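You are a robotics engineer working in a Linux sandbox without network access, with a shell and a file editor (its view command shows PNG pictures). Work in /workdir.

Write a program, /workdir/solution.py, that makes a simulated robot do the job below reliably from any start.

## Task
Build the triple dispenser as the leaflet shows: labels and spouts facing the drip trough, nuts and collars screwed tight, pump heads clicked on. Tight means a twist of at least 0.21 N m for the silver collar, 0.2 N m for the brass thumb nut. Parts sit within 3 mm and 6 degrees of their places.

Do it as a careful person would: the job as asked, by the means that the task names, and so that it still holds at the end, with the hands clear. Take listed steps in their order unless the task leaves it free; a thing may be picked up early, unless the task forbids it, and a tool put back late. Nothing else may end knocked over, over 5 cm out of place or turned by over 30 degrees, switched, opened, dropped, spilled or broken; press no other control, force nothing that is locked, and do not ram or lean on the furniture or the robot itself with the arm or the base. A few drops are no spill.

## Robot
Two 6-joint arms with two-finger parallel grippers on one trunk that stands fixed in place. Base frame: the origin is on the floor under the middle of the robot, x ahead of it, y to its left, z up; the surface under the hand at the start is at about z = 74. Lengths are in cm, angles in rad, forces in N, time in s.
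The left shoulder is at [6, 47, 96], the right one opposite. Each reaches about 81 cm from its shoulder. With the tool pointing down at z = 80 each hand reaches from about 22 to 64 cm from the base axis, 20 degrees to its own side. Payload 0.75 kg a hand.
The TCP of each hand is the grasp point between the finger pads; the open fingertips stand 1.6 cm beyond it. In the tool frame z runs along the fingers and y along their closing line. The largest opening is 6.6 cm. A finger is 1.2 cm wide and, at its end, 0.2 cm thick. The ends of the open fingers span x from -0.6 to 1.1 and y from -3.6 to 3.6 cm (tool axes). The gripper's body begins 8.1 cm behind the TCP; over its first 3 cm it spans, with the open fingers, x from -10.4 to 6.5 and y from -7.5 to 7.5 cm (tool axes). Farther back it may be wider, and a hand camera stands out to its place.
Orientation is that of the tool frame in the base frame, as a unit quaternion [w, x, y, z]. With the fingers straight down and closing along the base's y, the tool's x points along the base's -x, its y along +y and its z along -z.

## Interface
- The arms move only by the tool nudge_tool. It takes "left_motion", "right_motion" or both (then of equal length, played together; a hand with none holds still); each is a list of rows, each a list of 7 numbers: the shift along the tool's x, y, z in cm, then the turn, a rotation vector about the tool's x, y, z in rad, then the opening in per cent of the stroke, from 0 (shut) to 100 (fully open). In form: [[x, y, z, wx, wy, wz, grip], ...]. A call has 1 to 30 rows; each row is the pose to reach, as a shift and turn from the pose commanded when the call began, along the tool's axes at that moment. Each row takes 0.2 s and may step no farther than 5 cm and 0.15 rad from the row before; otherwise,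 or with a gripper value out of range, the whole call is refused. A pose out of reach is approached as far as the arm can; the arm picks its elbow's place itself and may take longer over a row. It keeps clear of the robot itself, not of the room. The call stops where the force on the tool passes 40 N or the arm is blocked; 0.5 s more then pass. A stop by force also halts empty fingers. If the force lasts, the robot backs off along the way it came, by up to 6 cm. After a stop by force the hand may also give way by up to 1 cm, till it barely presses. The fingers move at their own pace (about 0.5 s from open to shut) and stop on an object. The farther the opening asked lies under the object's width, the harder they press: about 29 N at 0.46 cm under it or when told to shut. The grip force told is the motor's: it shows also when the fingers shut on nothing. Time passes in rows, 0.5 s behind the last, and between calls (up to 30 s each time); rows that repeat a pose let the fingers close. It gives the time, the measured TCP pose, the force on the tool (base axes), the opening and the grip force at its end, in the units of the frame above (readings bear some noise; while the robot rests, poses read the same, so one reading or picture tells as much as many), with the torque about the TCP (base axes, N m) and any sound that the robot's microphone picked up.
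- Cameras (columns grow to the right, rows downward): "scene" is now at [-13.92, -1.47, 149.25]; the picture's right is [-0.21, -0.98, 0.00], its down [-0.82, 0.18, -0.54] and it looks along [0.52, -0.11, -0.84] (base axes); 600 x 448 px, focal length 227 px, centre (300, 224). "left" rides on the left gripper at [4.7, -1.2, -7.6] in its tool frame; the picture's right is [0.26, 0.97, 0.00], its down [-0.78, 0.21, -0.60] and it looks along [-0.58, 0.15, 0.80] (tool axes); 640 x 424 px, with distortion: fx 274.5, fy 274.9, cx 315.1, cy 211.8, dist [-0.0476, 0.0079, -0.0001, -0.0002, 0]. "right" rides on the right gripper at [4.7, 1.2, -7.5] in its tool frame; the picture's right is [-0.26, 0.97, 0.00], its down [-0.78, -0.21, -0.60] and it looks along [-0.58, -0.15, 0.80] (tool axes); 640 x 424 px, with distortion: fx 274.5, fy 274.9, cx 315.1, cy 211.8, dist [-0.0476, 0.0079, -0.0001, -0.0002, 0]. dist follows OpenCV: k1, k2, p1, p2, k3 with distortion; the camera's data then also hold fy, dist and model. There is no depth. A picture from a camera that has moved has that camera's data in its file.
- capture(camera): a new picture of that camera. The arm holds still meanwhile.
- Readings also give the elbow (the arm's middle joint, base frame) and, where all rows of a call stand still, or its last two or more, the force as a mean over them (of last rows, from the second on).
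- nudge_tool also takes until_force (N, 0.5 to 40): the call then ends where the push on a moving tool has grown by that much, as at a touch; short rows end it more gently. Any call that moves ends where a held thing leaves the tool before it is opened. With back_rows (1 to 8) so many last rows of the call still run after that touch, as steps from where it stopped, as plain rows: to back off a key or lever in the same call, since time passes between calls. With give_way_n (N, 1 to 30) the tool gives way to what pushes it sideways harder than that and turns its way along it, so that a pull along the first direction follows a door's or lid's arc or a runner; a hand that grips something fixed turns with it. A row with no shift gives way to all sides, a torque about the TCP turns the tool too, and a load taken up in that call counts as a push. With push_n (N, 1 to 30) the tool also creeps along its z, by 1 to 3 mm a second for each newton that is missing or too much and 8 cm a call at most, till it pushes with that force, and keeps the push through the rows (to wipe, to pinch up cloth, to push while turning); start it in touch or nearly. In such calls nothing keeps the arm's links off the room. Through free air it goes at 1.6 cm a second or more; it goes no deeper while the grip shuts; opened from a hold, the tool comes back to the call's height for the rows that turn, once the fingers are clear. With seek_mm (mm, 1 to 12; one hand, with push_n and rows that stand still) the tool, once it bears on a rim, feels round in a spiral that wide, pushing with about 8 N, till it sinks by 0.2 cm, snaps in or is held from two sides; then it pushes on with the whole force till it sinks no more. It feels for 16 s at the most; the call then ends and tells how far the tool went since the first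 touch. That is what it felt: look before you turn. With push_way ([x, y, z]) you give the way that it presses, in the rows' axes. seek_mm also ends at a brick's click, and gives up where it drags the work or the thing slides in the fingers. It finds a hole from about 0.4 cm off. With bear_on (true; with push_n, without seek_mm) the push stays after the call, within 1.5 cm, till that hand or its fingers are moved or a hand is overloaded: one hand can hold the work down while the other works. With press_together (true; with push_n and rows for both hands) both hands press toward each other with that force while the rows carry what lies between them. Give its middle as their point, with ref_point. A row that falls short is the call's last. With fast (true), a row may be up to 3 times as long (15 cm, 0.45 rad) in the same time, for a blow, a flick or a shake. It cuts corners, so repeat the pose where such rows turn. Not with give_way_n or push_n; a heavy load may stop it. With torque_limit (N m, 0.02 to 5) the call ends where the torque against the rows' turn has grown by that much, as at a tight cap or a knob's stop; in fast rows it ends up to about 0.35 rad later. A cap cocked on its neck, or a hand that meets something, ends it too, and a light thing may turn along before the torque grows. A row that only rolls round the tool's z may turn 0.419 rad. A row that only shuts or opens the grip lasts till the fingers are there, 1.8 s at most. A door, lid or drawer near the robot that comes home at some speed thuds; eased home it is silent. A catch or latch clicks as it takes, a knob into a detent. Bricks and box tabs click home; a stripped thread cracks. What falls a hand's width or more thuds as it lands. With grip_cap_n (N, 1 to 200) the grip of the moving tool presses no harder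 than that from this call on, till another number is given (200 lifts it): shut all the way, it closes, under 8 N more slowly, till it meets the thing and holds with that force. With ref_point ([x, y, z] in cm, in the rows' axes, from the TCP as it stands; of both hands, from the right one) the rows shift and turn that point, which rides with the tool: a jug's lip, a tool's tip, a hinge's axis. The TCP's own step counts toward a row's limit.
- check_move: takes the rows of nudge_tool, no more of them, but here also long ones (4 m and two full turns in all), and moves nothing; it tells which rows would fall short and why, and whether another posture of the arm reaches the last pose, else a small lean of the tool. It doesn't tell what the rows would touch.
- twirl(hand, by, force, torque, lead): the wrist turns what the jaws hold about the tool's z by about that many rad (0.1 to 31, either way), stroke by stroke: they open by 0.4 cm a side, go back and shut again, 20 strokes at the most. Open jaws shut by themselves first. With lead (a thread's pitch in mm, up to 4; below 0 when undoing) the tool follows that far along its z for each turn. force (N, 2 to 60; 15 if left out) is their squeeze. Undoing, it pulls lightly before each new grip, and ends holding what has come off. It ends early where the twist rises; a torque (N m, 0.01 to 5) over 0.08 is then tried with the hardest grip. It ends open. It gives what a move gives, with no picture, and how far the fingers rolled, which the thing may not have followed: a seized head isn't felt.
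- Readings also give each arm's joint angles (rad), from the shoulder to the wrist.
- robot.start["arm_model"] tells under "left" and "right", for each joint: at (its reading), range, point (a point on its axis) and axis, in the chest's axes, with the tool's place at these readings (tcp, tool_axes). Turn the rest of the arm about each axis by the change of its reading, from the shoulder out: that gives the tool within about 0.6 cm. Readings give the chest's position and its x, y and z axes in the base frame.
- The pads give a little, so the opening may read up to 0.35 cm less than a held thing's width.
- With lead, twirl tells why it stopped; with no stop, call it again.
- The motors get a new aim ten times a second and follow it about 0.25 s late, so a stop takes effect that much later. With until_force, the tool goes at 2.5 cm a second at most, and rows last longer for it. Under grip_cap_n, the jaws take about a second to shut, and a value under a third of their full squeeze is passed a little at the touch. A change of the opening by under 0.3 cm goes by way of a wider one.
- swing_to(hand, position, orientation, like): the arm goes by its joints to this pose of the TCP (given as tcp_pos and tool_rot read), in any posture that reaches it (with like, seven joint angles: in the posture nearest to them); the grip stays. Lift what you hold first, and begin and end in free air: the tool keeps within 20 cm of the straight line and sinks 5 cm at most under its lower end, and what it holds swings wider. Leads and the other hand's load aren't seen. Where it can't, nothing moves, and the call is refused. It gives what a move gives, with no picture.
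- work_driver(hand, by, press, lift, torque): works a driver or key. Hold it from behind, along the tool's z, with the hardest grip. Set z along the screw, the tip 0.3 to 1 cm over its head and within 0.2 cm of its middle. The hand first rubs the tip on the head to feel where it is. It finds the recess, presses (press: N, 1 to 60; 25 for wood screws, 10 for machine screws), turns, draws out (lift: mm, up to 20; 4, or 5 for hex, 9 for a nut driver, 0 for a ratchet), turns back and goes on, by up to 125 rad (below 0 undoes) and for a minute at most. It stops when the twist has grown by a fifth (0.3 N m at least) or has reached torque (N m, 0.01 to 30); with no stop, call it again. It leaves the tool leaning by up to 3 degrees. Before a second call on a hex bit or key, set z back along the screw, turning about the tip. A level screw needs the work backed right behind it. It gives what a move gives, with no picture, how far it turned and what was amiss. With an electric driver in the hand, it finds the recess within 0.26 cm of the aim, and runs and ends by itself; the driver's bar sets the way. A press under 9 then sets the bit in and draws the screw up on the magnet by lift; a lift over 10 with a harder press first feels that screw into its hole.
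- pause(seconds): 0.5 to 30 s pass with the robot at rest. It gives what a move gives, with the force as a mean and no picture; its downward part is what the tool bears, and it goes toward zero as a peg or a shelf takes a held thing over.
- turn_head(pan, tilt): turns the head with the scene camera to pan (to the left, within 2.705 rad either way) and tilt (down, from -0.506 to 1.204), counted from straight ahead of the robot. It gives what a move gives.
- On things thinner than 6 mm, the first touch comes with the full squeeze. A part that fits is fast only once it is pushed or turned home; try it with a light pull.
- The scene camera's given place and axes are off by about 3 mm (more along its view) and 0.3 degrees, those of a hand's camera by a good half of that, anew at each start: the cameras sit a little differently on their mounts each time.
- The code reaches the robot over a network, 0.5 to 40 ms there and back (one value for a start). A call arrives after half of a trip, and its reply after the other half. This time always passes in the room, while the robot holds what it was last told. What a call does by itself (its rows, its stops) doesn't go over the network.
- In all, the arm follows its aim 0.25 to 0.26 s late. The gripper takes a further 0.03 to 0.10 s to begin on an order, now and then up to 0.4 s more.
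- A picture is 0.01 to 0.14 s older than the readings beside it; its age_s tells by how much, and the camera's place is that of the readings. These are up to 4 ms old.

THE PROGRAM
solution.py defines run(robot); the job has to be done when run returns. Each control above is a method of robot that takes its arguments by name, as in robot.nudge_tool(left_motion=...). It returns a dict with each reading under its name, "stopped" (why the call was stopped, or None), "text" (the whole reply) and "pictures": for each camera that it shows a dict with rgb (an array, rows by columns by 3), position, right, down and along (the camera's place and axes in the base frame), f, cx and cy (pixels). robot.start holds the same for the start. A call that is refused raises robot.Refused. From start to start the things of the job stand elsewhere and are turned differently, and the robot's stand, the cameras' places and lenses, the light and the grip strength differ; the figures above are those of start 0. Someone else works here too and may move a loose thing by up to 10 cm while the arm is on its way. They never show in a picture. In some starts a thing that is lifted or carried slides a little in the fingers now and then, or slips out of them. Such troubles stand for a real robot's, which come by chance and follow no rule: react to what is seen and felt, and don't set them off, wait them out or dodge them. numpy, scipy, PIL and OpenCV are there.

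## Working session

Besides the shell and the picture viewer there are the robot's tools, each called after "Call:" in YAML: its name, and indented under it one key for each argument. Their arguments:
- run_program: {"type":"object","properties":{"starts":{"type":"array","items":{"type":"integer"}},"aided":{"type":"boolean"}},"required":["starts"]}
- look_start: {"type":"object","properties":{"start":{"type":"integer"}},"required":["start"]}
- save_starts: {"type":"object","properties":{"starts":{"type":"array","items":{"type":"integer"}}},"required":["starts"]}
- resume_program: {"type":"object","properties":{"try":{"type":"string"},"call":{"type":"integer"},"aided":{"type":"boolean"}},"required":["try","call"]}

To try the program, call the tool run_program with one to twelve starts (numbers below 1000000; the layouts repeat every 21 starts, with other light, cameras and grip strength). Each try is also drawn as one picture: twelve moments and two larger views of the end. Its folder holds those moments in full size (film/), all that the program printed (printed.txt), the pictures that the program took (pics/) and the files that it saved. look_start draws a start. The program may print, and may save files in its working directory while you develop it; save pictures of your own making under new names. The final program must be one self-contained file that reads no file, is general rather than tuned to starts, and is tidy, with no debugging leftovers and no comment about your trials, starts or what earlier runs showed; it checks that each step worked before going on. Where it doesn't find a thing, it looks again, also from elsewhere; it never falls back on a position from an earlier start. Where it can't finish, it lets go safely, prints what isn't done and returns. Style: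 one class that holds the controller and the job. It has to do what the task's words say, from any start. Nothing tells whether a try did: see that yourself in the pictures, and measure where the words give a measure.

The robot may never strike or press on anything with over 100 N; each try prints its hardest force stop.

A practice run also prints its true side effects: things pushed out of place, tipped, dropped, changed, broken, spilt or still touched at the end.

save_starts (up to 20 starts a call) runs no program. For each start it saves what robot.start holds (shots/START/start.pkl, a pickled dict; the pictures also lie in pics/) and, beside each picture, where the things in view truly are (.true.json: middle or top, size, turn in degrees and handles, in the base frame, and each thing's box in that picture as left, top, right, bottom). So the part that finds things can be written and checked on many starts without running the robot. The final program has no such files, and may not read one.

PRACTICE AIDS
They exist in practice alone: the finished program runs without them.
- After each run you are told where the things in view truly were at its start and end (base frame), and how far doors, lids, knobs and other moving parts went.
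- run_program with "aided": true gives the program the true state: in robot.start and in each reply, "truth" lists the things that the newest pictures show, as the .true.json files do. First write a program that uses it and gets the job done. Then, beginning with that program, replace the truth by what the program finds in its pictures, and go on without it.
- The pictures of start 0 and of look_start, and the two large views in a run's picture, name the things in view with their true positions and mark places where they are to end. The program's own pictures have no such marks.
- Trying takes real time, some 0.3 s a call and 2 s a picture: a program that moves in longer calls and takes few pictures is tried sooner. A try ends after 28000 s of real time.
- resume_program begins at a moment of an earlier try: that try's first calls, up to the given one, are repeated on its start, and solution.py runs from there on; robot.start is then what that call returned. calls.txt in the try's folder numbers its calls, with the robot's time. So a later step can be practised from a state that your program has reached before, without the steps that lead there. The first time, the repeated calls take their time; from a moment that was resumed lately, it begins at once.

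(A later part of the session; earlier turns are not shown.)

```bash
cd /workdir && cat src/f_world.py
```

```text
# ------------------------------------------------------------------ the gripper's shape

def finger_hulls(width):
    """Blade and knuckle of both fingers as hulls of points, in the tool's frame."""
    blade = [(x, y, 1.58 - d) for d in (0, 4.5) for x in (-0.17 - 0.357 * d, 0.8 + 0.205 * d)
             for y in (0.098 * d, 0.24 + 0.424 * d)]
    side = [(1.8 + 0.97 * np.cos(a), -4.52 + 0.97 * np.sin(a)) for a in np.arange(12) * np.pi / 6]
    knuckle = [(x, y, z) for x, z in side + [(-1.78, -2.9), (-2.5, -5.5), (1.42, -7.2)] for y in (0.58, 2.75)]
    return [(np.array(hull) + (0, width / 2, 0)) * (1, sign, 1) for hull in (blade, knuckle) for sign in (1, -1)]


def finger_edges(width):
    shape = Shape()
    for sign in (1, -1):
        y = width / 2
        shape.line((-0.237, sign * (y + 0.02), 1.375), (-1.237, sign * (y + 0.294), -1.425), pitch=0.2)
        shape.line((0.843, sign * (y + 0.324), 1.375), (1.253, sign * (y + 1.172), -0.625), pitch=0.15)
        shape.line((0, sign * y, 1.575), (0.65, sign * y, 1.575), pitch=0.08)
    return shape


GRIPPER = Shape().filler(-3, 3, -8.5, 8.5, -11.5, -6.5).filler(-11.8, 7.2, -3.2, 3.2, -15, -7).round(0, 0, 4.5, -24, -11)
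FINGERS = Shape().filler(-2.5, 2.8, -6.1, 6.1, -7, -2).filler(-1.5, 1.5, -4.8, 4.8, -2, TIP)
SWEPT = Shape().round(0, 0, 11, -24, -7).round(0, 0, 5.5, -7, TIP)
LINK = Shape().round(0, 0, 5.5, -5, 35)


class Reading:
    """What one arm's motors tell."""

    def __init__(self, hand, reply):
        w, x, y, z = reply[hand + "_tool_rot"]
        self.pose = pose(reply[hand + "_tcp_pos"], Rotation.from_quat([x, y, z, w]).as_matrix())
        coarse, fine = joints_of(hand, reply[hand + "_joint angles"]), joints_for(hand, self.pose)
        self.joints = fine if fine is not None and np.abs(fine - coarse).max() < 0.1 else coarse
        self.width = reply[hand + "_grip_width"]
        self.force = np.array(reply[hand + "_ft_force"], float)


# ------------------------------------------------------------------ where things are

HANDS = ("left", "right")
JOINT_ERROR = np.array([0.03, 0.025, 0.03, 0.05, 0.04, 0.045])
OTHER_ERROR = np.r_[[0.2] * 3, [0.005] * 3, [0.005] * 9, [0.00012] * 9]
DRIFT = np.r_[[0.07] * 3, [0.003] * 3]
STANDING = (0.5, 0.5, 0.01, 0.001, 0.001, 0.05)
SEATED = (0.08, 0.08, 0.03, 0.004, 0.004, 0.015)


class Part:
    """A thing, at a pose on its parent: the table (None), another part, or a hand's name."""

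    def __init__(self, kind, slot):
        self.kind, self.name, self.shape, self.slot = kind, kind.name, kind.shape, slot
        self.parent, self.local = None, np.eye(4)
        self.faces = np.zeros(4)
        self.fitted, self.grip, self.turned = False, None, 0.0


def carry(rot, origin, pivot):
    """Takes a step along the axes rot about origin to the base's axes and another pivot."""
    out = np.zeros((6, 6))
    out[:3, :3] = out[3:, 3:] = rot
    out[:3, 3:] = np.cross(rot.T, pivot - origin).T
    return out


class World:
    """A Kalman filter over the parts' poses, the cameras' mounts and the errors of the arms' readings."""

    def __init__(self):
        self.parts, self.readings, self.table, self.steps = [], {}, None, {}
        self.mean, self.cov = np.zeros(0), np.zeros((0, 0))
        self.error = {hand: self.new_slot(np.r_[JOINT_ERROR, OTHER_ERROR, DRIFT]) for hand in HANDS}
        for hand, slot in self.error.items():
            shift = jacobian(hand, joints_for(hand, pose((42, 0.45 * SHOULDER[hand][1], 90), DOWN)))[:3]
            joints = slice(slot.start, slot.start + 6)
            self.cov[joints, joints] = np.linalg.inv(np.diag(JOINT_ERROR ** -2) + shift.T @ shift / 0.5 ** 2)
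        self.mount = {hand: self.new_slot([0.15] * 3 + [0.003] * 3) for hand in HANDS}
        self.mount["scene"] = self.new_slot([0.3, 0.3, 0.5] + [0.005] * 3)

    def new_slot(self, spread):
        start = len(self.mean)
        self.mean = np.r_[self.mean, np.zeros(len(spread))]
        self.cov = np.pad(self.cov, (0, len(spread)))
        self.cov[start:, start:] = np.diag(np.square(spread))
        return slice(start, len(self.mean))

    def add(self, kind, T, parent=None, spread=STANDING):
        part = Part(kind, self.new_slot(np.zeros(6)))
        self.parts.append(part)
        self.put(part, T, parent, spread)
        return part

    def from_edge(self, spots):
        """How far spots (x, y) lie inside the table's edge."""
        middle = self.table.mean(0)
        halves = (self.table[1:3] - self.table[:2]) / 2
        return np.minimum(*(norm(half) - np.abs((spots - middle) @ half) / norm(half) for half in halves))

    def named(self, name):
        return [part for part in self.parts if part.name == name]

    def family(self, part):
        """The part and all that rides on it."""
        return [part] + [kin for child in self.parts if child.parent is part for kin in self.family(child)]

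    def put(self, part, T, parent=None, spread=STANDING):
        """Forgets where a part was; it is now at the base pose T, riding on parent."""
        part.parent, part.local = parent, inv(self.frame(parent)) @ T
        self.mean[part.slot] = 0
        self.cov[part.slot, :] = self.cov[:, part.slot] = 0
        self.loosen(part, spread)

    def loosen(self, part, spread, about=None):
        """Allows for a move of the part along and about the axes of a pose (else the base's axes at the part)."""
        here, rot = self.place(part)[:3, 3], self.frame(part.parent)[:3, :3]
        about = pose(here) if about is None else about
        mix = carry(rot.T, 0 * here, 0 * here) @ carry(about[:3, :3], about[:3, 3], here) * spread
        self.cov[part.slot, part.slot] += mix @ mix.T

    def note(self, hand, reading):
        """Takes an arm's new reading; the part of its error that is bound to the posture fades."""
        if hand in self.readings:
            moved = gap(self.readings[hand].pose, reading.pose)
            kept = np.exp(-norm(moved[:3]) / 30 - norm(moved[3:]) / 1.5)
            drift = slice(self.error[hand].stop - 6, self.error[hand].stop)
            self.mean[drift] *= kept
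            self.cov[drift, :] *= kept
            self.cov[:, drift] *= kept
            self.cov[drift, drift] += np.diag((1 - kept ** 2) * DRIFT ** 2)
        self.readings[hand] = reading

    @staticmethod
    def error_basis(hand, T):
        """The tool's step for each error of the arm other than its joints' offsets."""
        away = T[:3, 3] - (42, 0.45 * SHOULDER[hand][1], 85)
        return np.hstack([np.eye(6), np.kron(np.eye(6), away), np.eye(6)])

    def misread(self, hand, T, joints):
        """The step from a pose as read, at these joints, to the true one."""
        error = self.mean[self.error[hand]]
        key = hand, T.tobytes(), error.tobytes()
        if key not in self.steps:
            if len(self.steps) > 200:
                self.steps.clear()
            self.steps[key] = gap(tool_at(hand, joints), tool_at(hand, joints + error[:6])) + self.error_basis(hand, T) @ error[6:]
        return self.steps[key]

    def tool(self, hand):
        """The tool's true pose."""
        now = self.readings[hand]
        return stepped(now.pose, self.misread(hand, now.pose, now.joints))

    def load(self, hand):
        return next((part for part in self.parts if part.parent == hand), None)

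    def arm(self, hand):
        """Shapes and poses of an arm's fingers, gripper, forearm, upper arm and load."""
        q, tool, part = self.readings[hand].joints, self.tool(hand), self.load(hand)
        upper = pose(SHOULDER[hand], turn((0, 0, q[0])) @ turn((0, q[1] + CRANK, 0)))
        fore = upper @ pose(UPPER * UP, turn((0, q[2] - CRANK, 0)))
        return [(FINGERS, tool), (GRIPPER, tool), (LINK, fore), (LINK, upper)] + ([(part.shape, self.place(part))] if part else [])

    def as_read(self, hand, T):
        """What the arm will read when the tool truly is at T."""
        error = self.mean[self.error[hand]]
        joints = joints_for(hand, within_reach(hand, stepped(T, -self.error_basis(hand, T) @ error[6:])))
        return tool_at(hand, joints - error[:6])

    def frame(self, parent):
        if parent is None:
            return np.eye(4)
        return self.tool(parent) if parent in HANDS else self.place(parent)

    def place(self, part):
        """The part's pose in the base frame."""
        return self.frame(part.parent) @ stepped(part.local, self.mean[part.slot])

    def sway(self, body, pivot):
        """The step of a part or tool about a pivot for each change of the filter's state."""
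        out = np.zeros((6, len(self.mean)))
        while isinstance(body, Part):
            out[:, body.slot] = carry(self.frame(body.parent)[:3, :3], self.place(body)[:3, 3], pivot)
            body = body.parent
        if body is not None:
            now = self.readings[body]
            slopes = np.hstack([jacobian(body, now.joints), self.error_basis(body, now.pose)])
            out[:, self.error[body]] = carry(np.eye(3), now.pose[:3, 3], pivot) @ slopes
        return out

    def aim(self, view):
        """Gives the view its true pose; returns the camera's step for each change of the state."""
        slot = self.mount[view.camera]
        if view.camera == "scene":
            view.T, rot, out = stepped(view.given, self.mean[slot]), np.eye(3), self.sway(None, None)
        else:
            if self.readings[view.camera] is not view.reading:
                self.note(view.camera, view.reading)
            tool = self.tool(view.camera)
            view.T, rot = tool @ stepped(inv(view.reading.pose) @ view.given, self.mean[slot]), tool[:3, :3]
            out = self.sway(view.camera, view.T[:3, 3])
        out[:, slot] = carry(rot, np.zeros(3), np.zeros(3))
        return out

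    def view(self, picture, camera):
        """The picture as a view, with the arms masked."""
        view = View(picture, camera, self.readings.get(camera))
        self.aim(view)
        for hand in HANDS:
            now = self.readings[hand]
            if hand == camera:
                for hull in finger_hulls(now.width):
                    view.cover(view.free, apply(self.tool(hand), hull), 0, 3)
            else:
                for hull in finger_hulls(now.width):
                    view.cover(view.free, apply(self.tool(hand), hull * (1.1, 1.05, 1) + (0, 0, 0.2)), 0, 1)
                for shape, T in self.arm(hand)[1:4]:
                    for corners in shape.corners:
                        view.cover(view.free, apply(T, corners), 0)
        return view

    def blockers(self, view, part=None, T=None, shape=None):
        """The other parts that may hide some of a part, or of a shape at T."""
        def cone(shape, T):
            corners = apply(T, shape.corners.reshape(-1, 3)) - view.T[:3, 3]
            rays = corners / np.linalg.norm(corners, axis=1, keepdims=True)
            middle = rays.mean(0) / norm(rays.mean(0))
            return middle, np.arccos(np.clip((rays @ middle).min(), -1, 1))

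        way, width = cone(shape or part.shape, self.place(part) if T is None else T)
        others = [(other.shape, self.place(other)) for other in self.parts if other is not part]
        cones = [cone(*other) for other in others]
        return [other for other, (axis, half) in zip(others, cones) if way @ axis > np.cos(min(width + half, 3))]

    def learn_mount(self, picture, hand):
        """Finds how the camera sits on the gripper from the edges of the open fingers."""
        view = View(picture, hand, self.readings[hand])
        given, step = inv(view.reading.pose) @ view.given, np.zeros(6)
        prior = np.diag(np.r_[[0.15] * 3, [0.003] * 3] ** -2)
        for reach in (14, 10, 7, 4, 3, 2):
            view.T = stepped(given, step)
            points, pixels, normals, weights = outline(view, finger_edges(view.reading.width), np.eye(4))
            offsets, clear = view.nearest_edges(pixels, normals, reach)
            sides = np.array([view.sample(view.level, pixels + (offsets + k)[:, None] * normals) for k in (-3, 3)])
            weights = 0.3 * clear * (sides.max(0) > 1.4 * sides.min(0)) / (1 + (offsets / (0.5 * reach)) ** 2) ** 2
            slope = -pull(view, points, normals, view.T[:3, 3])
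            known = slope.T @ (slope * weights[:, None]) + prior
            step = step + np.linalg.solve(known, slope.T @ (weights * offsets) - prior @ step)
        slot = self.mount[hand]
        self.mean[slot], self.cov[slot, slot] = step, np.linalg.inv(known)

    def register(self, view, parts, span=0.05):
        """Hints for parts that all seem shifted because the camera is turned by up to span."""
        self.aim(view)
        eye, step = view.T[:3, 3], np.zeros(6)
        for cell, count in ((0.007, int(span / 0.007)), (0.0035, 3)):
            edges = {part: outline(view, part.shape, stepped(self.place(part), step, eye)) for part in parts}
            parts = [part for part in parts if edges[part][3].sum() > 5]
            if not parts:
                return []
            turns = [(np.r_[0, 0, 0, axis * cell * gain], count // fewer)
                     for axis, gain, fewer in zip(view.T[:3, :3].T, (1, 1, 2), (1, 1, 3))]
            score, more = match(view, [np.concatenate(e) for e in zip(*(edges[part] for part in parts))], turns, eye)
            step = step + more
        return [(part, stepped(self.place(part), step, eye)) for part in parts] if score > 0.3 else []

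    def observe(self, view, parts, hints=()):
        """Fits the edges of the parts to the view; hints are (part, pose at which it seems to be).

        Gives for each part in view the share of its edges that were found and their weight.
        """
        camera = self.aim(view)
        start = self.mean.copy()
        if hints:
            terms = []
            for part, seems in hints:
                T = self.place(part)
                points, _, normals, weights = outline(view, part.shape, seems)
                slope = pull(view, points, normals, view.T[:3, 3])
                offsets = slope @ carry(np.eye(3), T[:3, 3], view.T[:3, 3]) @ gap(T, seems)
                terms.append((self.sway(part, view.T[:3, 3]) - camera, slope, offsets, weights * 20 / (weights.sum() + 20)))
            self.weigh(terms, start)
        edges, found, terms = {}, {}, []
        for turn_no, limit in enumerate((6, 4, 3, 2, 1.6)):
            camera, eye, terms = self.aim(view), view.T[:3, 3], []
            for part in parts:
                T = self.place(part)
                if turn_no in (0, 2):
                    points, _, normals, weights = outline(view, part.shape, T)
                    if weights.sum() >= 3:
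                        points, _, normals, weights = outline(view, part.shape, T, self.blockers(view, part))
                    some = slice(None, None, 1 + len(points) // 250)
                    edges[part] = apply(inv(T), points[some]), normals[some], weights[some] * some.step
                local, normals, weights = edges[part]
                if weights.sum() < 3:
                    continue
                points = apply(T, local)
                slope, sway = pull(view, points, normals, eye), self.sway(part, eye) - camera
                scale = view.focal[0] / norm(points.mean(0) - eye)
                doubt = np.sqrt(np.median(((slope @ (sway @ self.cov @ sway.T)) * slope).sum(1)))
                reach = float(np.clip(2.5 * doubt, 1.6, limit * max(1, scale / 16)))
                offsets, clear = view.nearest_edges(view.project(points), normals, reach)
                good = weights * clear / (1 + (offsets / (0.55 * reach)) ** 2) ** 2
                found[part] = good.sum() / weights.sum(), weights.sum()
                if found[part][0] > (0.1 if turn_no < 3 else 0.25):
                    noise = 0.35 ** 2 + (0.015 * scale) ** 2
                    terms.append((sway, slope, offsets, good / noise * 25 / (good.sum() + 25)))
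            gain = self.weigh(terms, start)
        if terms:
            self.cov = self.cov - gain
            self.cov = (self.cov + self.cov.T) / 2
        for part in self.parts:
            part.local = stepped(part.local, self.mean[part.slot])
            self.mean[part.slot] = 0
        self.aim(view)
        return found

    def read_labels(self, view):
        """Gathers for each side of each bottle how much it looks like the label, against the plain band under it."""
        self.aim(view)
        across, up = (axis.ravel() for axis in np.meshgrid(np.linspace(-1.3, 1.3, 5), (1.0, 1.7, 3.6, 4.4, 5.2, 6.0, 6.8)))
        for part in self.parts:
            if part.name not in BOTTLES:
                continue
            for side, T in enumerate(spins(self.place(part), 4)):
                points = apply(T, np.c_[across, np.full(across.size, -2.62), up])
                way = view.T[:3, 3] - points.mean(0)
                facing = -T[:3, 1] @ way / norm(way)
                shown = view.shows(view.project(points)) & (apply(inv(view.T), points)[:, 2] > 2)
                if facing < 0.2 or not shown.any():
                    continue
                for shape, at in self.blockers(view, part):
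                    shown &= ~shape.hides(apply(inv(at), view.T[:3, 3]), apply(inv(at), points), -0.2)
                blue = view.sample(view.tint, view.project(points)) @ (0, -1, 1)
                patch, band = blue[shown & (up > 2)], blue[shown & (up < 2)]
                if len(patch) > 7 and len(band) > 2:
                    lighter = np.median(patch) - np.median(band)
                    label = -0.15 - lighter if part.kind.paint == "white" else lighter - 0.42
                    part.faces[side] += np.clip(label / 0.25, -1, 1) * min(facing * shown.mean() * view.focal[0] / norm(way) / 2, 1)

    def weigh(self, terms, start):
        """One step of the filter from the state start; gives what it would take off the covariance."""
        if not terms:
            self.mean = start.copy()
            return None
        sway = np.vstack([term[0] for term in terms])
        known = block_diag(*(slope.T @ (slope * weights[:, None]) for _, slope, _, weights in terms))
        push = np.concatenate([slope.T @ (weights * offsets) for _, slope, offsets, weights in terms])
        spread = self.cov @ sway.T
        gain = np.linalg.solve((np.eye(len(known)) + known @ sway @ spread).T, spread.T).T
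        self.mean = start + gain @ (push + known @ sway @ (self.mean - start))
        return gain @ known @ spread.T
```

```bash
cd /workdir && cat src/c_parts.py src/d_view.py
```

```text
# ------------------------------------------------------------------ the parts

# The rack's frame has x along the row of bottles and the trough on its -y side.
PLATE, POCKET, ROW, GUTTER, PITCH, ROD, ROD_TOP = 2.1, 0.75, 2.24, -3.46, 7.0, 12.8, 12.5
BOTTLE, SLEEVE, BAR, NUT, COLLAR, FLANGE, PUMP = 12.6, 8.6, 0.5, 1.3, 1.8, 9.55, 12.9
OPEN, TIP, PAD = 6.62, 1.58, 0.28
SLIDING, CARRYING, FITTING = range(3)


def rack_shape():
    shape = Shape().filler(-14.8, 14.8, -6.25, 6.25, 0, POCKET)
    for y0, y1 in ((-6.25, GUTTER - 1.92), (GUTTER + 1.92, ROW - 2.71), (ROW + 2.71, 6.25)):
        shape.filler(-14.8, 14.8, y0, y1, 0, PLATE)
    for side in (-1, 1):
        shape.filler(*sorted((side * 2.71, side * 4.29)), -1.6, 6.25, 0, PLATE)
        shape.filler(*sorted((side * 9.71, side * 14.8)), -1.6, 6.25, 0, PLATE)
        shape.filler(*sorted((side * 10.12, side * 14.8)), -6.25, 0, 0, PLATE)
        shape.round(side * ROD, ROW, 0.39, PLATE, ROD_TOP, top=0.3, foot=0)
    shape.rim(0, 0, 14.8, 6.25, 0, PLATE).rim(0, 0, 14.8, 6.25, 0, 0.22, 0.5)
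    for x, y, a, b in [(0, GUTTER, 10.12, 1.92)] + [(k * PITCH, ROW, 2.71, 2.71) for k in (-1, 0, 1)]:
        shape.rim(x, y, a, b, 0, PLATE, 0.7).rim(x, y, a, b, 0, POCKET, 0.15)
    return shape


def trough_shape():
    shape = Shape().filler(-9.8, 9.8, -1.7, 1.7, 0, 0.28)
    for side in (-1, 1):
        shape.filler(-9.7, 9.7, *sorted((side * 1.52, side * 1.8)), 0.1, 2.55)
        shape.filler(*sorted((side * 9.72, side * 10)), -1.5, 1.5, 0.1, 2.55)
    shape.walls.append((0, 0, 10, 1.8, 0.4, 0, 2.6, 0.5))
    return shape.rim(0, 0, 10, 1.8, 0.4, 2.55).rim(0, 0, 10, 1.8, 0.4, 0.1, 0.5).rim(0, 0, 9.72, 1.52, 0.1, 2.55)


def grid_shape():
    shape = Shape().solid(0, 0, 9.5, 1.4, 0, 1.85, 2.05, foot=0, wall=0)
    for side in (-1, 1):
        shape.round(side * 3.5, 0, 0.66, 2.05, 3.4, foot=0.3).filler(*sorted((side * 9.3, side * 9.5)), -1.4, 1.4, 0, 1.9)
    for x in (k * PITCH + slot * 0.8 for k in (-1, 0, 1) for slot in range(-2, 3)):
        for side in (-1, 1):
            shape.line((x + side * 0.24, -0.8, 2.05), (x + side * 0.24, 0.8, 2.05), 0.3, 0.5)
    return shape


def bottle_shape():
    shape = Shape().solid(0, 0, 2.6, 2.6, 0.6, 0.1, 8.7, top=0.3, foot=0.5).solid(0, 0, 1.9, 1.9, 0.6, 8.7, 9.4, 0, 0, 0)
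    return shape.round(0, 0, 1.22, 9.4, BOTTLE, foot=0, wall=0.5).ring(0, 0, 0.93, BOTTLE, 2)


def bar_shape():
    shape = Shape().solid(0, 0, 14.6, 2.15, 0, 0, BAR, foot=0.5, wall=0)
    for x, r in ((-ROD, 0.45), (-PITCH, 1.44), (0, 1.44), (PITCH, 1.44), (ROD, 0.45)):
        shape.ring(x, 0, r, BAR)
    return shape


def ring_shape(outer, hole, height, side=1.0):
    return Shape().round(0, 0, outer, 0, height, foot=0.3, wall=side).ring(0, 0, hole, height)


def pump_shape():
    shape = Shape().round(0, 0, 0.2, 0, 7, top=0, foot=0.5, wall=1.5).round(0, 0, 0.6, 7, FLANGE, top=0, foot=0, wall=0.5)
    shape.round(0, 0, 1.24, FLANGE, 9.73, foot=0.5, wall=0)
    return shape.round(0, 0, 0.68, 9.73, 11.1, foot=0.3).round(0, 0, 0.32, 11.1, PUMP, foot=0.3)


def head_shape():
    return Shape().round(0, 0, 1.2, 0, 2, foot=0.2, wall=0.5).solid(0, -2.7, 0.35, 1.7, 0, 1.3, 1.85, foot=0.5)


def stand_shape():
    shape = Shape().solid(0, 0, 8.5, 2, 0, 9.85, 10.6, foot=0.5).solid(0, 0, 8.5, 3.5, 0, 0, 0.7, foot=0.5)
    return shape.filler(-8.5, -7.8, -2, 2, 0, 10).filler(7.8, 8.5, -2, 2, 0, 10)


def rest_shape():
    shape = Shape().filler(-10, 10, -0.7, 0.7, 0, 0.6)
    return shape.filler(-10.9, -9.5, -2.7, 2.7, 0, 1.4).filler(9.5, 10.9, -2.7, 2.7, 0, 1.4)


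def leaflet_shape():
    shape = Shape().filler(-21.2, 21.2, 0, 6, 0, 1).line((-21.2, -0.1, 0.3), (21.2, -0.1, 0.3), pitch=1)
    for side in (-21.3, 21.3):
        shape.line((side, 0, 0.3), (side, 15.4, 26.3), pitch=1)
    for step in range(10):
        shape.filler(-21.2, 21.2, 1.54 * step, 1.54 * step + 2, 2.63 * step, 2.63 * step + 2.63)
    return shape


class Grip:
    """Where the pads hold a part: a spot, the lowest level of the fingertips, the width, the closing lines.

    firm tells what the grip is good for: SLIDING the part, also CARRYING it, or also FITTING it.
    """

    def __init__(self, spot, floor, width, ways=(0,), spare=2.4, leans=(0,), cost=0.0, firm=FITTING, steepest=56):
        self.spot, self.floor, self.width, self.ways = np.array(spot, float), floor, width, np.radians(ways)
        self.opening, self.loose = min(width + spare, OPEN), width + 1.0
        self.leans, self.cost, self.firm, self.steepest = np.radians(leans), cost, firm, steepest

    def tool(self, way, pitch, lean=0.0):
        """The tool's pose in the part's frame."""
        rot = turn((0, 0, way - np.pi / 2)) @ turn((lean, 0, 0)) @ turn((0, pitch, 0)) @ DOWN
        depth = (self.spot[2] - self.floor - 0.5 * abs(rot[2, 0])) / max(-rot[2, 2], 0.05)
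        return pose(self.spot - rot @ (PAD, 0, TIP - np.clip(depth, 0.1, 1.3)), rot)


class Kind:
    """A kind of thing: its shape and paint, the levels and turns at which it is sought, and its grips.

    alike tells how many turns about the upright look the same, 0 for a round thing; doubts are turns
    in degrees that colour alone does not tell apart.
    """

    def __init__(self, name, shape, paint, levels, alike, grips=(), turns=None, doubts=(0,)):
        self.name, self.shape, self.paint, self.levels, self.alike, self.grips = name, shape, paint, levels, alike, grips
        self.turns, self.doubts = turns or (0, 2 * np.pi / alike if alike else 0), doubts


def bottle_kind(name, paint):
    neck = Grip((0, 0, 11.6), 10.5, 2.44, range(0, 360, 15))
    return Kind(name, bottle_shape(), paint, [4, 8, 11.5], 1, [neck], (0, np.pi / 2), (0, -30, 30))


ALONG, ACROSS = (0, 180), (90, 270)
KINDS = {kind.name: kind for kind in (
    Kind("rack", rack_shape(), "black", [0.6], 1, [Grip((0, -1, 1.7), 1.0, 1.07, ACROSS, 1.8, (0, -8, 8))] + [
        Grip((x, 1.6, 1.7), 1.0, 1.58, ALONG, 1.8, (0, -8, 8), 1.5) for x in (-3.5, 3.5)], (0, np.pi), (0, 180)),
    Kind("leaflet", leaflet_shape(), "white", [0.5], 1, turns=(-2.0, -1.1)),
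    Kind("stand", stand_shape(), "wood", [0.5, 10.3], 2, [Grip((x, 0, 10.2), 9.4, 4.0, ACROSS) for x in (0, -2.8, 2.8)]),
    Kind("rest", rest_shape(), "wood", [1.0], 2),
    bottle_kind("shampoo", "brown"), bottle_kind("conditioner", "white"), bottle_kind("body wash", "green"),
    Kind("bar", bar_shape(), "steel", [1.8], 2, [Grip((0, 0, 0.3), -0.5, 4.3, ACROSS, 1.6)] + [
        grip for side in (-1, 1) for grip in (
            Grip((3.5 * side, 0, 0.3), -0.5, 4.3, ACROSS, 1.6, cost=0.6),
            Grip((3.5 * side, 0, 0.3), -0.25, 4.55, ALONG, 1.4, (0, -5, 5, -10, 10), 1.5, CARRYING, 35),
            Grip((13.3 * side, 0, 0.3), -0.5, 4.3, ACROSS, 1.4, (0, -6, 6, -12, 12), firm=SLIDING))]),
    Kind("trough", trough_shape(), "steel", [0.2], 2, [
        Grip((x, 0, 2.2), 1.5, 3.6, ACROSS, cost=abs(x) / 6) for x in (0, -3, 3)]),
    Kind("grid", grid_shape(), "steel", [2.0], 2, [
        Grip((x, 0, 2.9), 2.15, 1.32, range(0, 360, 15), 1.4) for x in (-3.5, 3.5)]),
    Kind("sleeve", ring_shape(1.07, 0.52, SLEEVE, 0.5), "steel", [8.4], 0, [Grip((0, 0, 7.5), 6.3, 2.14)]),
    Kind("nut", ring_shape(1.3, 0.41, NUT), "brass", [0.8], 0, [Grip((0, 0, 0.8), 0.2, 2.6)]),
    Kind("collar", ring_shape(1.66, 0.74, COLLAR), "steel", [1.2], 0, [Grip((0, 0, 1.2), 0.3, 3.32)]),
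    Kind("head", head_shape(), "black", [1.6], 1, [
        Grip((0, 0, 1.3), 0.3, 2.4, [way + off for way in ALONG for off in (0, -15, 15, -30, 30)]),
        Grip((0, 0, 1.3), 0.3, 2.4, [way + off for way in ALONG for off in (-45, 45)], cost=1.5),
        Grip((0, -1.6, 1.55), 0.5, 5.6, ACROSS, cost=5.0)]),
    Kind("pump", pump_shape(), "white", [9.6], 0, [Grip((0, 0, 10.7), 9.85, 1.36, spare=0.9)]),
)}
FURNITURE = ("rack", "stand", "rest", "leaflet")
BOTTLES = ("shampoo", "conditioner", "body wash")
STOCK = ({"stand": 1, "shampoo": 1, "body wash": 1, "trough": 1, "grid": 1, "bar": 1, "nut": 2},
         {"conditioner": 1, "head": 3, "sleeve": 2, "collar": 3})


# ------------------------------------------------------------------ pictures

FAINT = 0.012
BINS = 12


def ramp(value, low, high):
    return np.clip((value - low) / (high - low), 0, 1)


def painted(paint, tint):
    """How well tints (log red/green, log green/blue, log green, each less the table's) fit a paint."""
    red, yellow, light = tint[..., 0], tint[..., 1], tint[..., 2]
    hue = red / np.maximum(yellow, 0.05)
    grey = ramp(yellow, -0.015, -0.045) * ramp(np.abs(red), 0.18, 0.12)
    return {
        "black": lambda: ramp(light, -0.55, -0.9) * ramp(np.abs(red), 0.2, 0.12) * ramp(yellow, 0.25, 0.15),
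        "steel": lambda: grey * ramp(light, -1.15, -0.85),
        "white": lambda: grey * ramp(light, -0.9, -0.5),
        "brass": lambda: ramp(yellow, 0.15, 0.35) * ramp(hue, 0.5, 0.38) * ramp(red, 0.0, 0.04),
        "wood": lambda: ramp(yellow, 0.1, 0.25) * ramp(hue, 0.25, 0.36) * ramp(hue, 0.8, 0.62),
        "brown": lambda: ramp(red, 0.12, 0.25) * ramp(hue, 0.5, 0.65),
        "green": lambda: ramp(red, -0.1, -0.2) * ramp(yellow, -0.03, 0.03),
        "table": lambda: ramp(np.abs(yellow), 0.05, 0.025) * ramp(np.abs(red), 0.05, 0.025) * ramp(light, -0.9, -0.6),
    }[paint]()


class View:
    """A picture with its lens, its pose, its colour gradients and the readings it was taken at."""

    def __init__(self, picture, camera="scene", reading=None):
        self.camera, self.reading = camera, reading
        self.rgb = picture["rgb"]
        self.size = self.rgb.shape[1::-1]
        self.focal = np.array([picture["f"], picture.get("fy", picture["f"])])
        self.centre = np.array([picture["cx"], picture["cy"]])
        self.dist = np.array(picture.get("dist", np.zeros(5)), float)
        u, _, vt = np.linalg.svd(np.c_[picture["right"], picture["down"], picture["along"]])
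        self.T = self.given = pose(picture["position"], u @ vt)
        self.smooth = cv2.GaussianBlur(self.rgb.astype(np.float32), (0, 0), 0.7)
        self.gx = cv2.Sobel(self.smooth, cv2.CV_32F, 1, 0, ksize=3, scale=1 / 8)
        self.gy = cv2.Sobel(self.smooth, cv2.CV_32F, 0, 1, ksize=3, scale=1 / 8)
        self.level = cv2.GaussianBlur(mean_of(self.smooth), (0, 0), 1.5) + 25
        self.free = np.zeros(self.rgb.shape[:2], np.uint8)
        self.free[3:-3, 3:-3] = 1

    @cached_property
    def tint(self):
        """Each pixel's colour against that of the table."""
        log = np.log(self.smooth + 4)
        tint = np.dstack([log[..., 0] - log[..., 1], log[..., 1] - log[..., 2], log[..., 1]])
        coarse = np.argwhere(self.free[::8, ::8])[:, ::-1] * 8
        spot = self.on_level(coarse, TABLE)
        on_table = (spot[:, 0] > 24) & (spot[:, 0] < 70) & (np.abs(spot[:, 1]) < 56) & (self.rays(coarse)[:, 2] < 0)
        samples = self.sample(tint, coarse[on_table] if on_table.sum() > 30 else coarse)
        cream = samples[(np.abs(samples[:, 0] - 0.04) < 0.1) & (samples[:, 1] > 0.03) & (samples[:, 1] < 0.26)]
        cream = cream if len(cream) > 10 else samples
        return tint - np.median(cream[cream[:, 2] >= np.median(cream[:, 2]) - 0.1], 0)

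    @cached_property
    def ridges(self):
        """Edge contrast from 0 to 255 at each pixel, for each direction of the edge's normal."""
        xx, xy, yy = (mean_of(a * b) / self.level ** 2 for a, b in
                      ((self.gx, self.gx), (self.gx, self.gy), (self.gy, self.gy)))
        across = [cv2.sqrt(np.abs(xx * float(np.cos(a) ** 2) + xy * float(np.sin(2 * a)) + yy * float(np.sin(a) ** 2)))
                  for a in np.arange(BINS) * np.pi / BINS]
        strength = [np.maximum(across[k] - 1.2 * across[k - BINS // 2], 0) for k in range(BINS)]
        return np.array([(255 * s / (s + 2 * FAINT)).astype(np.uint8) * self.free for s in strength])

    def pixels(self, local):
        """Pixels of points given in the camera's frame."""
        flat = local[:, :2] / np.maximum(local[:, 2:], 0.3)
        r2 = np.minimum(flat[:, :1] ** 2 + flat[:, 1:] ** 2, 4.0)
        return self.centre + self.focal * flat * (1 + self.dist[0] * r2 + self.dist[1] * r2 * r2)

    def project(self, points):
        return self.pixels(apply(inv(self.T), np.atleast_2d(points)))

    def rays(self, pixels):
        """Directions through pixels, in the base frame."""
        bent = (np.atleast_2d(pixels) - self.centre) / self.focal
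        flat = bent
        for _ in range(5):
            r2 = (flat ** 2).sum(1, keepdims=True)
            flat = bent / (1 + self.dist[0] * r2 + self.dist[1] * r2 * r2)
        return np.c_[flat, np.ones(len(flat))] @ self.T[:3, :3].T

    def on_level(self, pixels, z):
        rays = self.rays(pixels)
        return self.T[:3, 3] + rays * ((z - self.T[2, 3]) / rays[:, 2:])

    def shows(self, pixels):
        col, row = np.round(pixels).astype(int).T
        inside = (col >= 0) & (col < self.size[0]) & (row >= 0) & (row < self.size[1])
        return inside & (self.free[np.clip(row, 0, self.size[1] - 1), np.clip(col, 0, self.size[0] - 1)] > 0)

    def cover(self, image, points, value, rim=0):
        """Paints the hull of the points into an image of the picture's size."""
        local = apply(inv(self.T), points)
        if (local[:, 2] > 0.3).sum() > 2:
            hull = cv2.convexHull(np.clip(self.pixels(local), -3000, 3000).round().astype(np.int32))
            cv2.fillConvexPoly(image, hull, value)
            if rim:
                cv2.polylines(image, [hull], True, value, 2 * rim)

    @staticmethod
    def sample(image, pixels):
        grid = np.ascontiguousarray(pixels, np.float32).reshape(len(pixels), -1, 2)
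        out = cv2.remap(image, grid, None, cv2.INTER_LINEAR, borderMode=cv2.BORDER_CONSTANT)
        return out.reshape(pixels.shape[:-1] + image.shape[2:])

    def nearest_edges(self, pixels, normals, reach):
        """For each pixel the offset of the likeliest edge along its normal, and how clear it is (0 to 1)."""
        offsets = np.arange(-np.ceil(reach) - 1, np.ceil(reach) + 1.1, 0.5 if reach < 4 else 1.0)
        line = pixels[:, None] + offsets[:, None] * normals[:, None]
        side = np.c_[-normals[:, 1], normals[:, 0]][:, None] * 1.2
        gx, gy = (sum(self.sample(image, line + k * side) for k in (-1, 0, 1)) / 3 for image in (self.gx, self.gy))
        nx, ny = normals.T.astype(np.float32)[:, :, None, None]
        across, along = np.sqrt(mean_of((gx * nx + gy * ny) ** 2)), np.sqrt(mean_of((gy * nx - gx * ny) ** 2))
        left, mid, right = across[:, :-2], across[:, 1:-1], across[:, 2:]
        peak = (mid >= left) & (mid > right) & (self.sample(self.free, line[:, 1:-1]) > 0)
        strength = np.maximum(mid - 1.2 * along[:, 1:-1], 0) / (self.sample(self.level, line[:, 1:-1]) + 1)
        clear = strength ** 2 / (strength ** 2 + FAINT ** 2)
        merit = peak * clear * strength ** 0.25 * np.exp(-0.5 * (offsets[1:-1] / (0.6 * reach)) ** 2)
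        best = merit.argmax(1)
        rows = np.arange(len(pixels))
        a, b, c = left[rows, best], mid[rows, best], right[rows, best]
        fine = 0.5 * (a - c) / np.minimum(a - 2 * b + c, -1e-6) * (offsets[1] - offsets[0])
        return offsets[1:-1][best] + np.clip(fine, -1, 1), (peak * clear)[rows, best]


def mean_of(colours):
    return (colours[..., 0] + colours[..., 1] + colours[..., 2]) / 3


def outline(view, shape, T, blockers=()):
    """The edge points of a shape at pose T that the view shows: points, pixels, normals, weights."""
    eye = view.T[:3, 3]
    local_eye = apply(inv(T), eye)
    local, tangents, weights = shape.edges(local_eye)
    points = apply(T, local)
    seen = apply(inv(view.T), points)
    pixels = view.pixels(seen)
    ahead = view.pixels(seen + 0.02 * tangents @ (view.T[:3, :3].T @ T[:3, :3]).T) - pixels
    length = np.hypot(*ahead.T)
    keep = np.flatnonzero((seen[:, 2] > 1) & view.shows(pixels) & (length > 1e-4))
    if len(shape.solids) and len(keep):
        keep = keep[~shape.hides(local_eye, local[keep])]
    for other, at in blockers:
        if len(keep):
            back = inv(at)
            keep = keep[~other.hides(apply(back, eye), apply(back, points[keep]), -0.05)]
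    normals = np.c_[-ahead[keep, 1], ahead[keep, 0]] / length[keep, None]
    slant = np.minimum(1, length[keep] * seen[keep, 2] / (0.02 * view.focal[0]) * 1.5)
    return points[keep], pixels[keep], normals, weights[keep] * slant


def pull(view, points, normals, pivot):
    """How far edge points move along their normals for a step of their body about a pivot."""
    seen = apply(inv(view.T), points)
    scale = normals * view.focal / seen[:, 2:]
    force = np.c_[scale, -(scale * seen[:, :2]).sum(1) / seen[:, 2]] @ view.T[:3, :3].T
    return np.c_[force, np.cross(points - pivot, force)]


def match(view, edges, steps, pivot):
    """Tries every sum of one multiple of each (step, count) on an outline.

    Gives the edge contrast at the best of them, and that step about the pivot.
    """
    points, pixels, normals, weights = edges
    if weights.sum() < 4:
        return 0.0, np.zeros(6)
    some = np.searchsorted(np.cumsum(weights), (np.arange(96) + 0.5) / 96 * weights.sum())
    points, pixels, normals = points[some], pixels[some], normals[some]
    tries = np.stack(np.meshgrid(*(np.arange(-n, n + 1) for _, n in steps)), -1).reshape(-1, len(steps))
    moves = np.array([view.project(points + s[:3] + np.cross(s[3:], points - pivot)) - pixels for s, _ in steps], np.float32)
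    col, row = (np.clip(tries.astype(np.float32) @ moves[..., k] + (pixels[:, k] + 0.5).astype(np.float32),
                        0, view.size[k] - 1).astype(np.int32) for k in (0, 1))
    bins = np.round(np.arctan2(normals[:, 1], normals[:, 0]) / np.pi * BINS).astype(np.int32) % BINS
    spots = row * view.size[0] + col
    contrast = view.ridges.ravel()[spots + bins * view.free.size].sum(1) / 255
    score = contrast / np.maximum(view.free.ravel()[spots].sum(1), 0.75 * len(some))
    best = (score * (1 - 0.04 * ((tries / [max(n, 1) for _, n in steps]) ** 2).sum(1))).argmax()
    return float(score[best]), tries[best] @ np.array([s for s, _ in steps])


def slide(view, kind, T, span, twist, edges):
    """Score and pose of a thing with these edges that may have moved by span and turned by twist on its level."""
    cell = max(1.3 * norm(T[:3, 3] - view.T[:3, 3]) / view.focal[0], span / 18)
    size = np.abs(kind.shape.corners[..., :2]).max() if kind.alike or T[2, 2] < 0.9 else 0
    turns = min(int(np.ceil(twist * size / cell)), 5)
    axes = np.eye(6)
    steps = [(axes[0] * cell, int(np.ceil(span / cell))), (axes[1] * cell, int(np.ceil(span / cell))),
             (axes[5] * twist / max(turns, 1), turns)]
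    score, step = match(view, edges, steps, T[:3, 3])
    return score, stepped(T, step)
```

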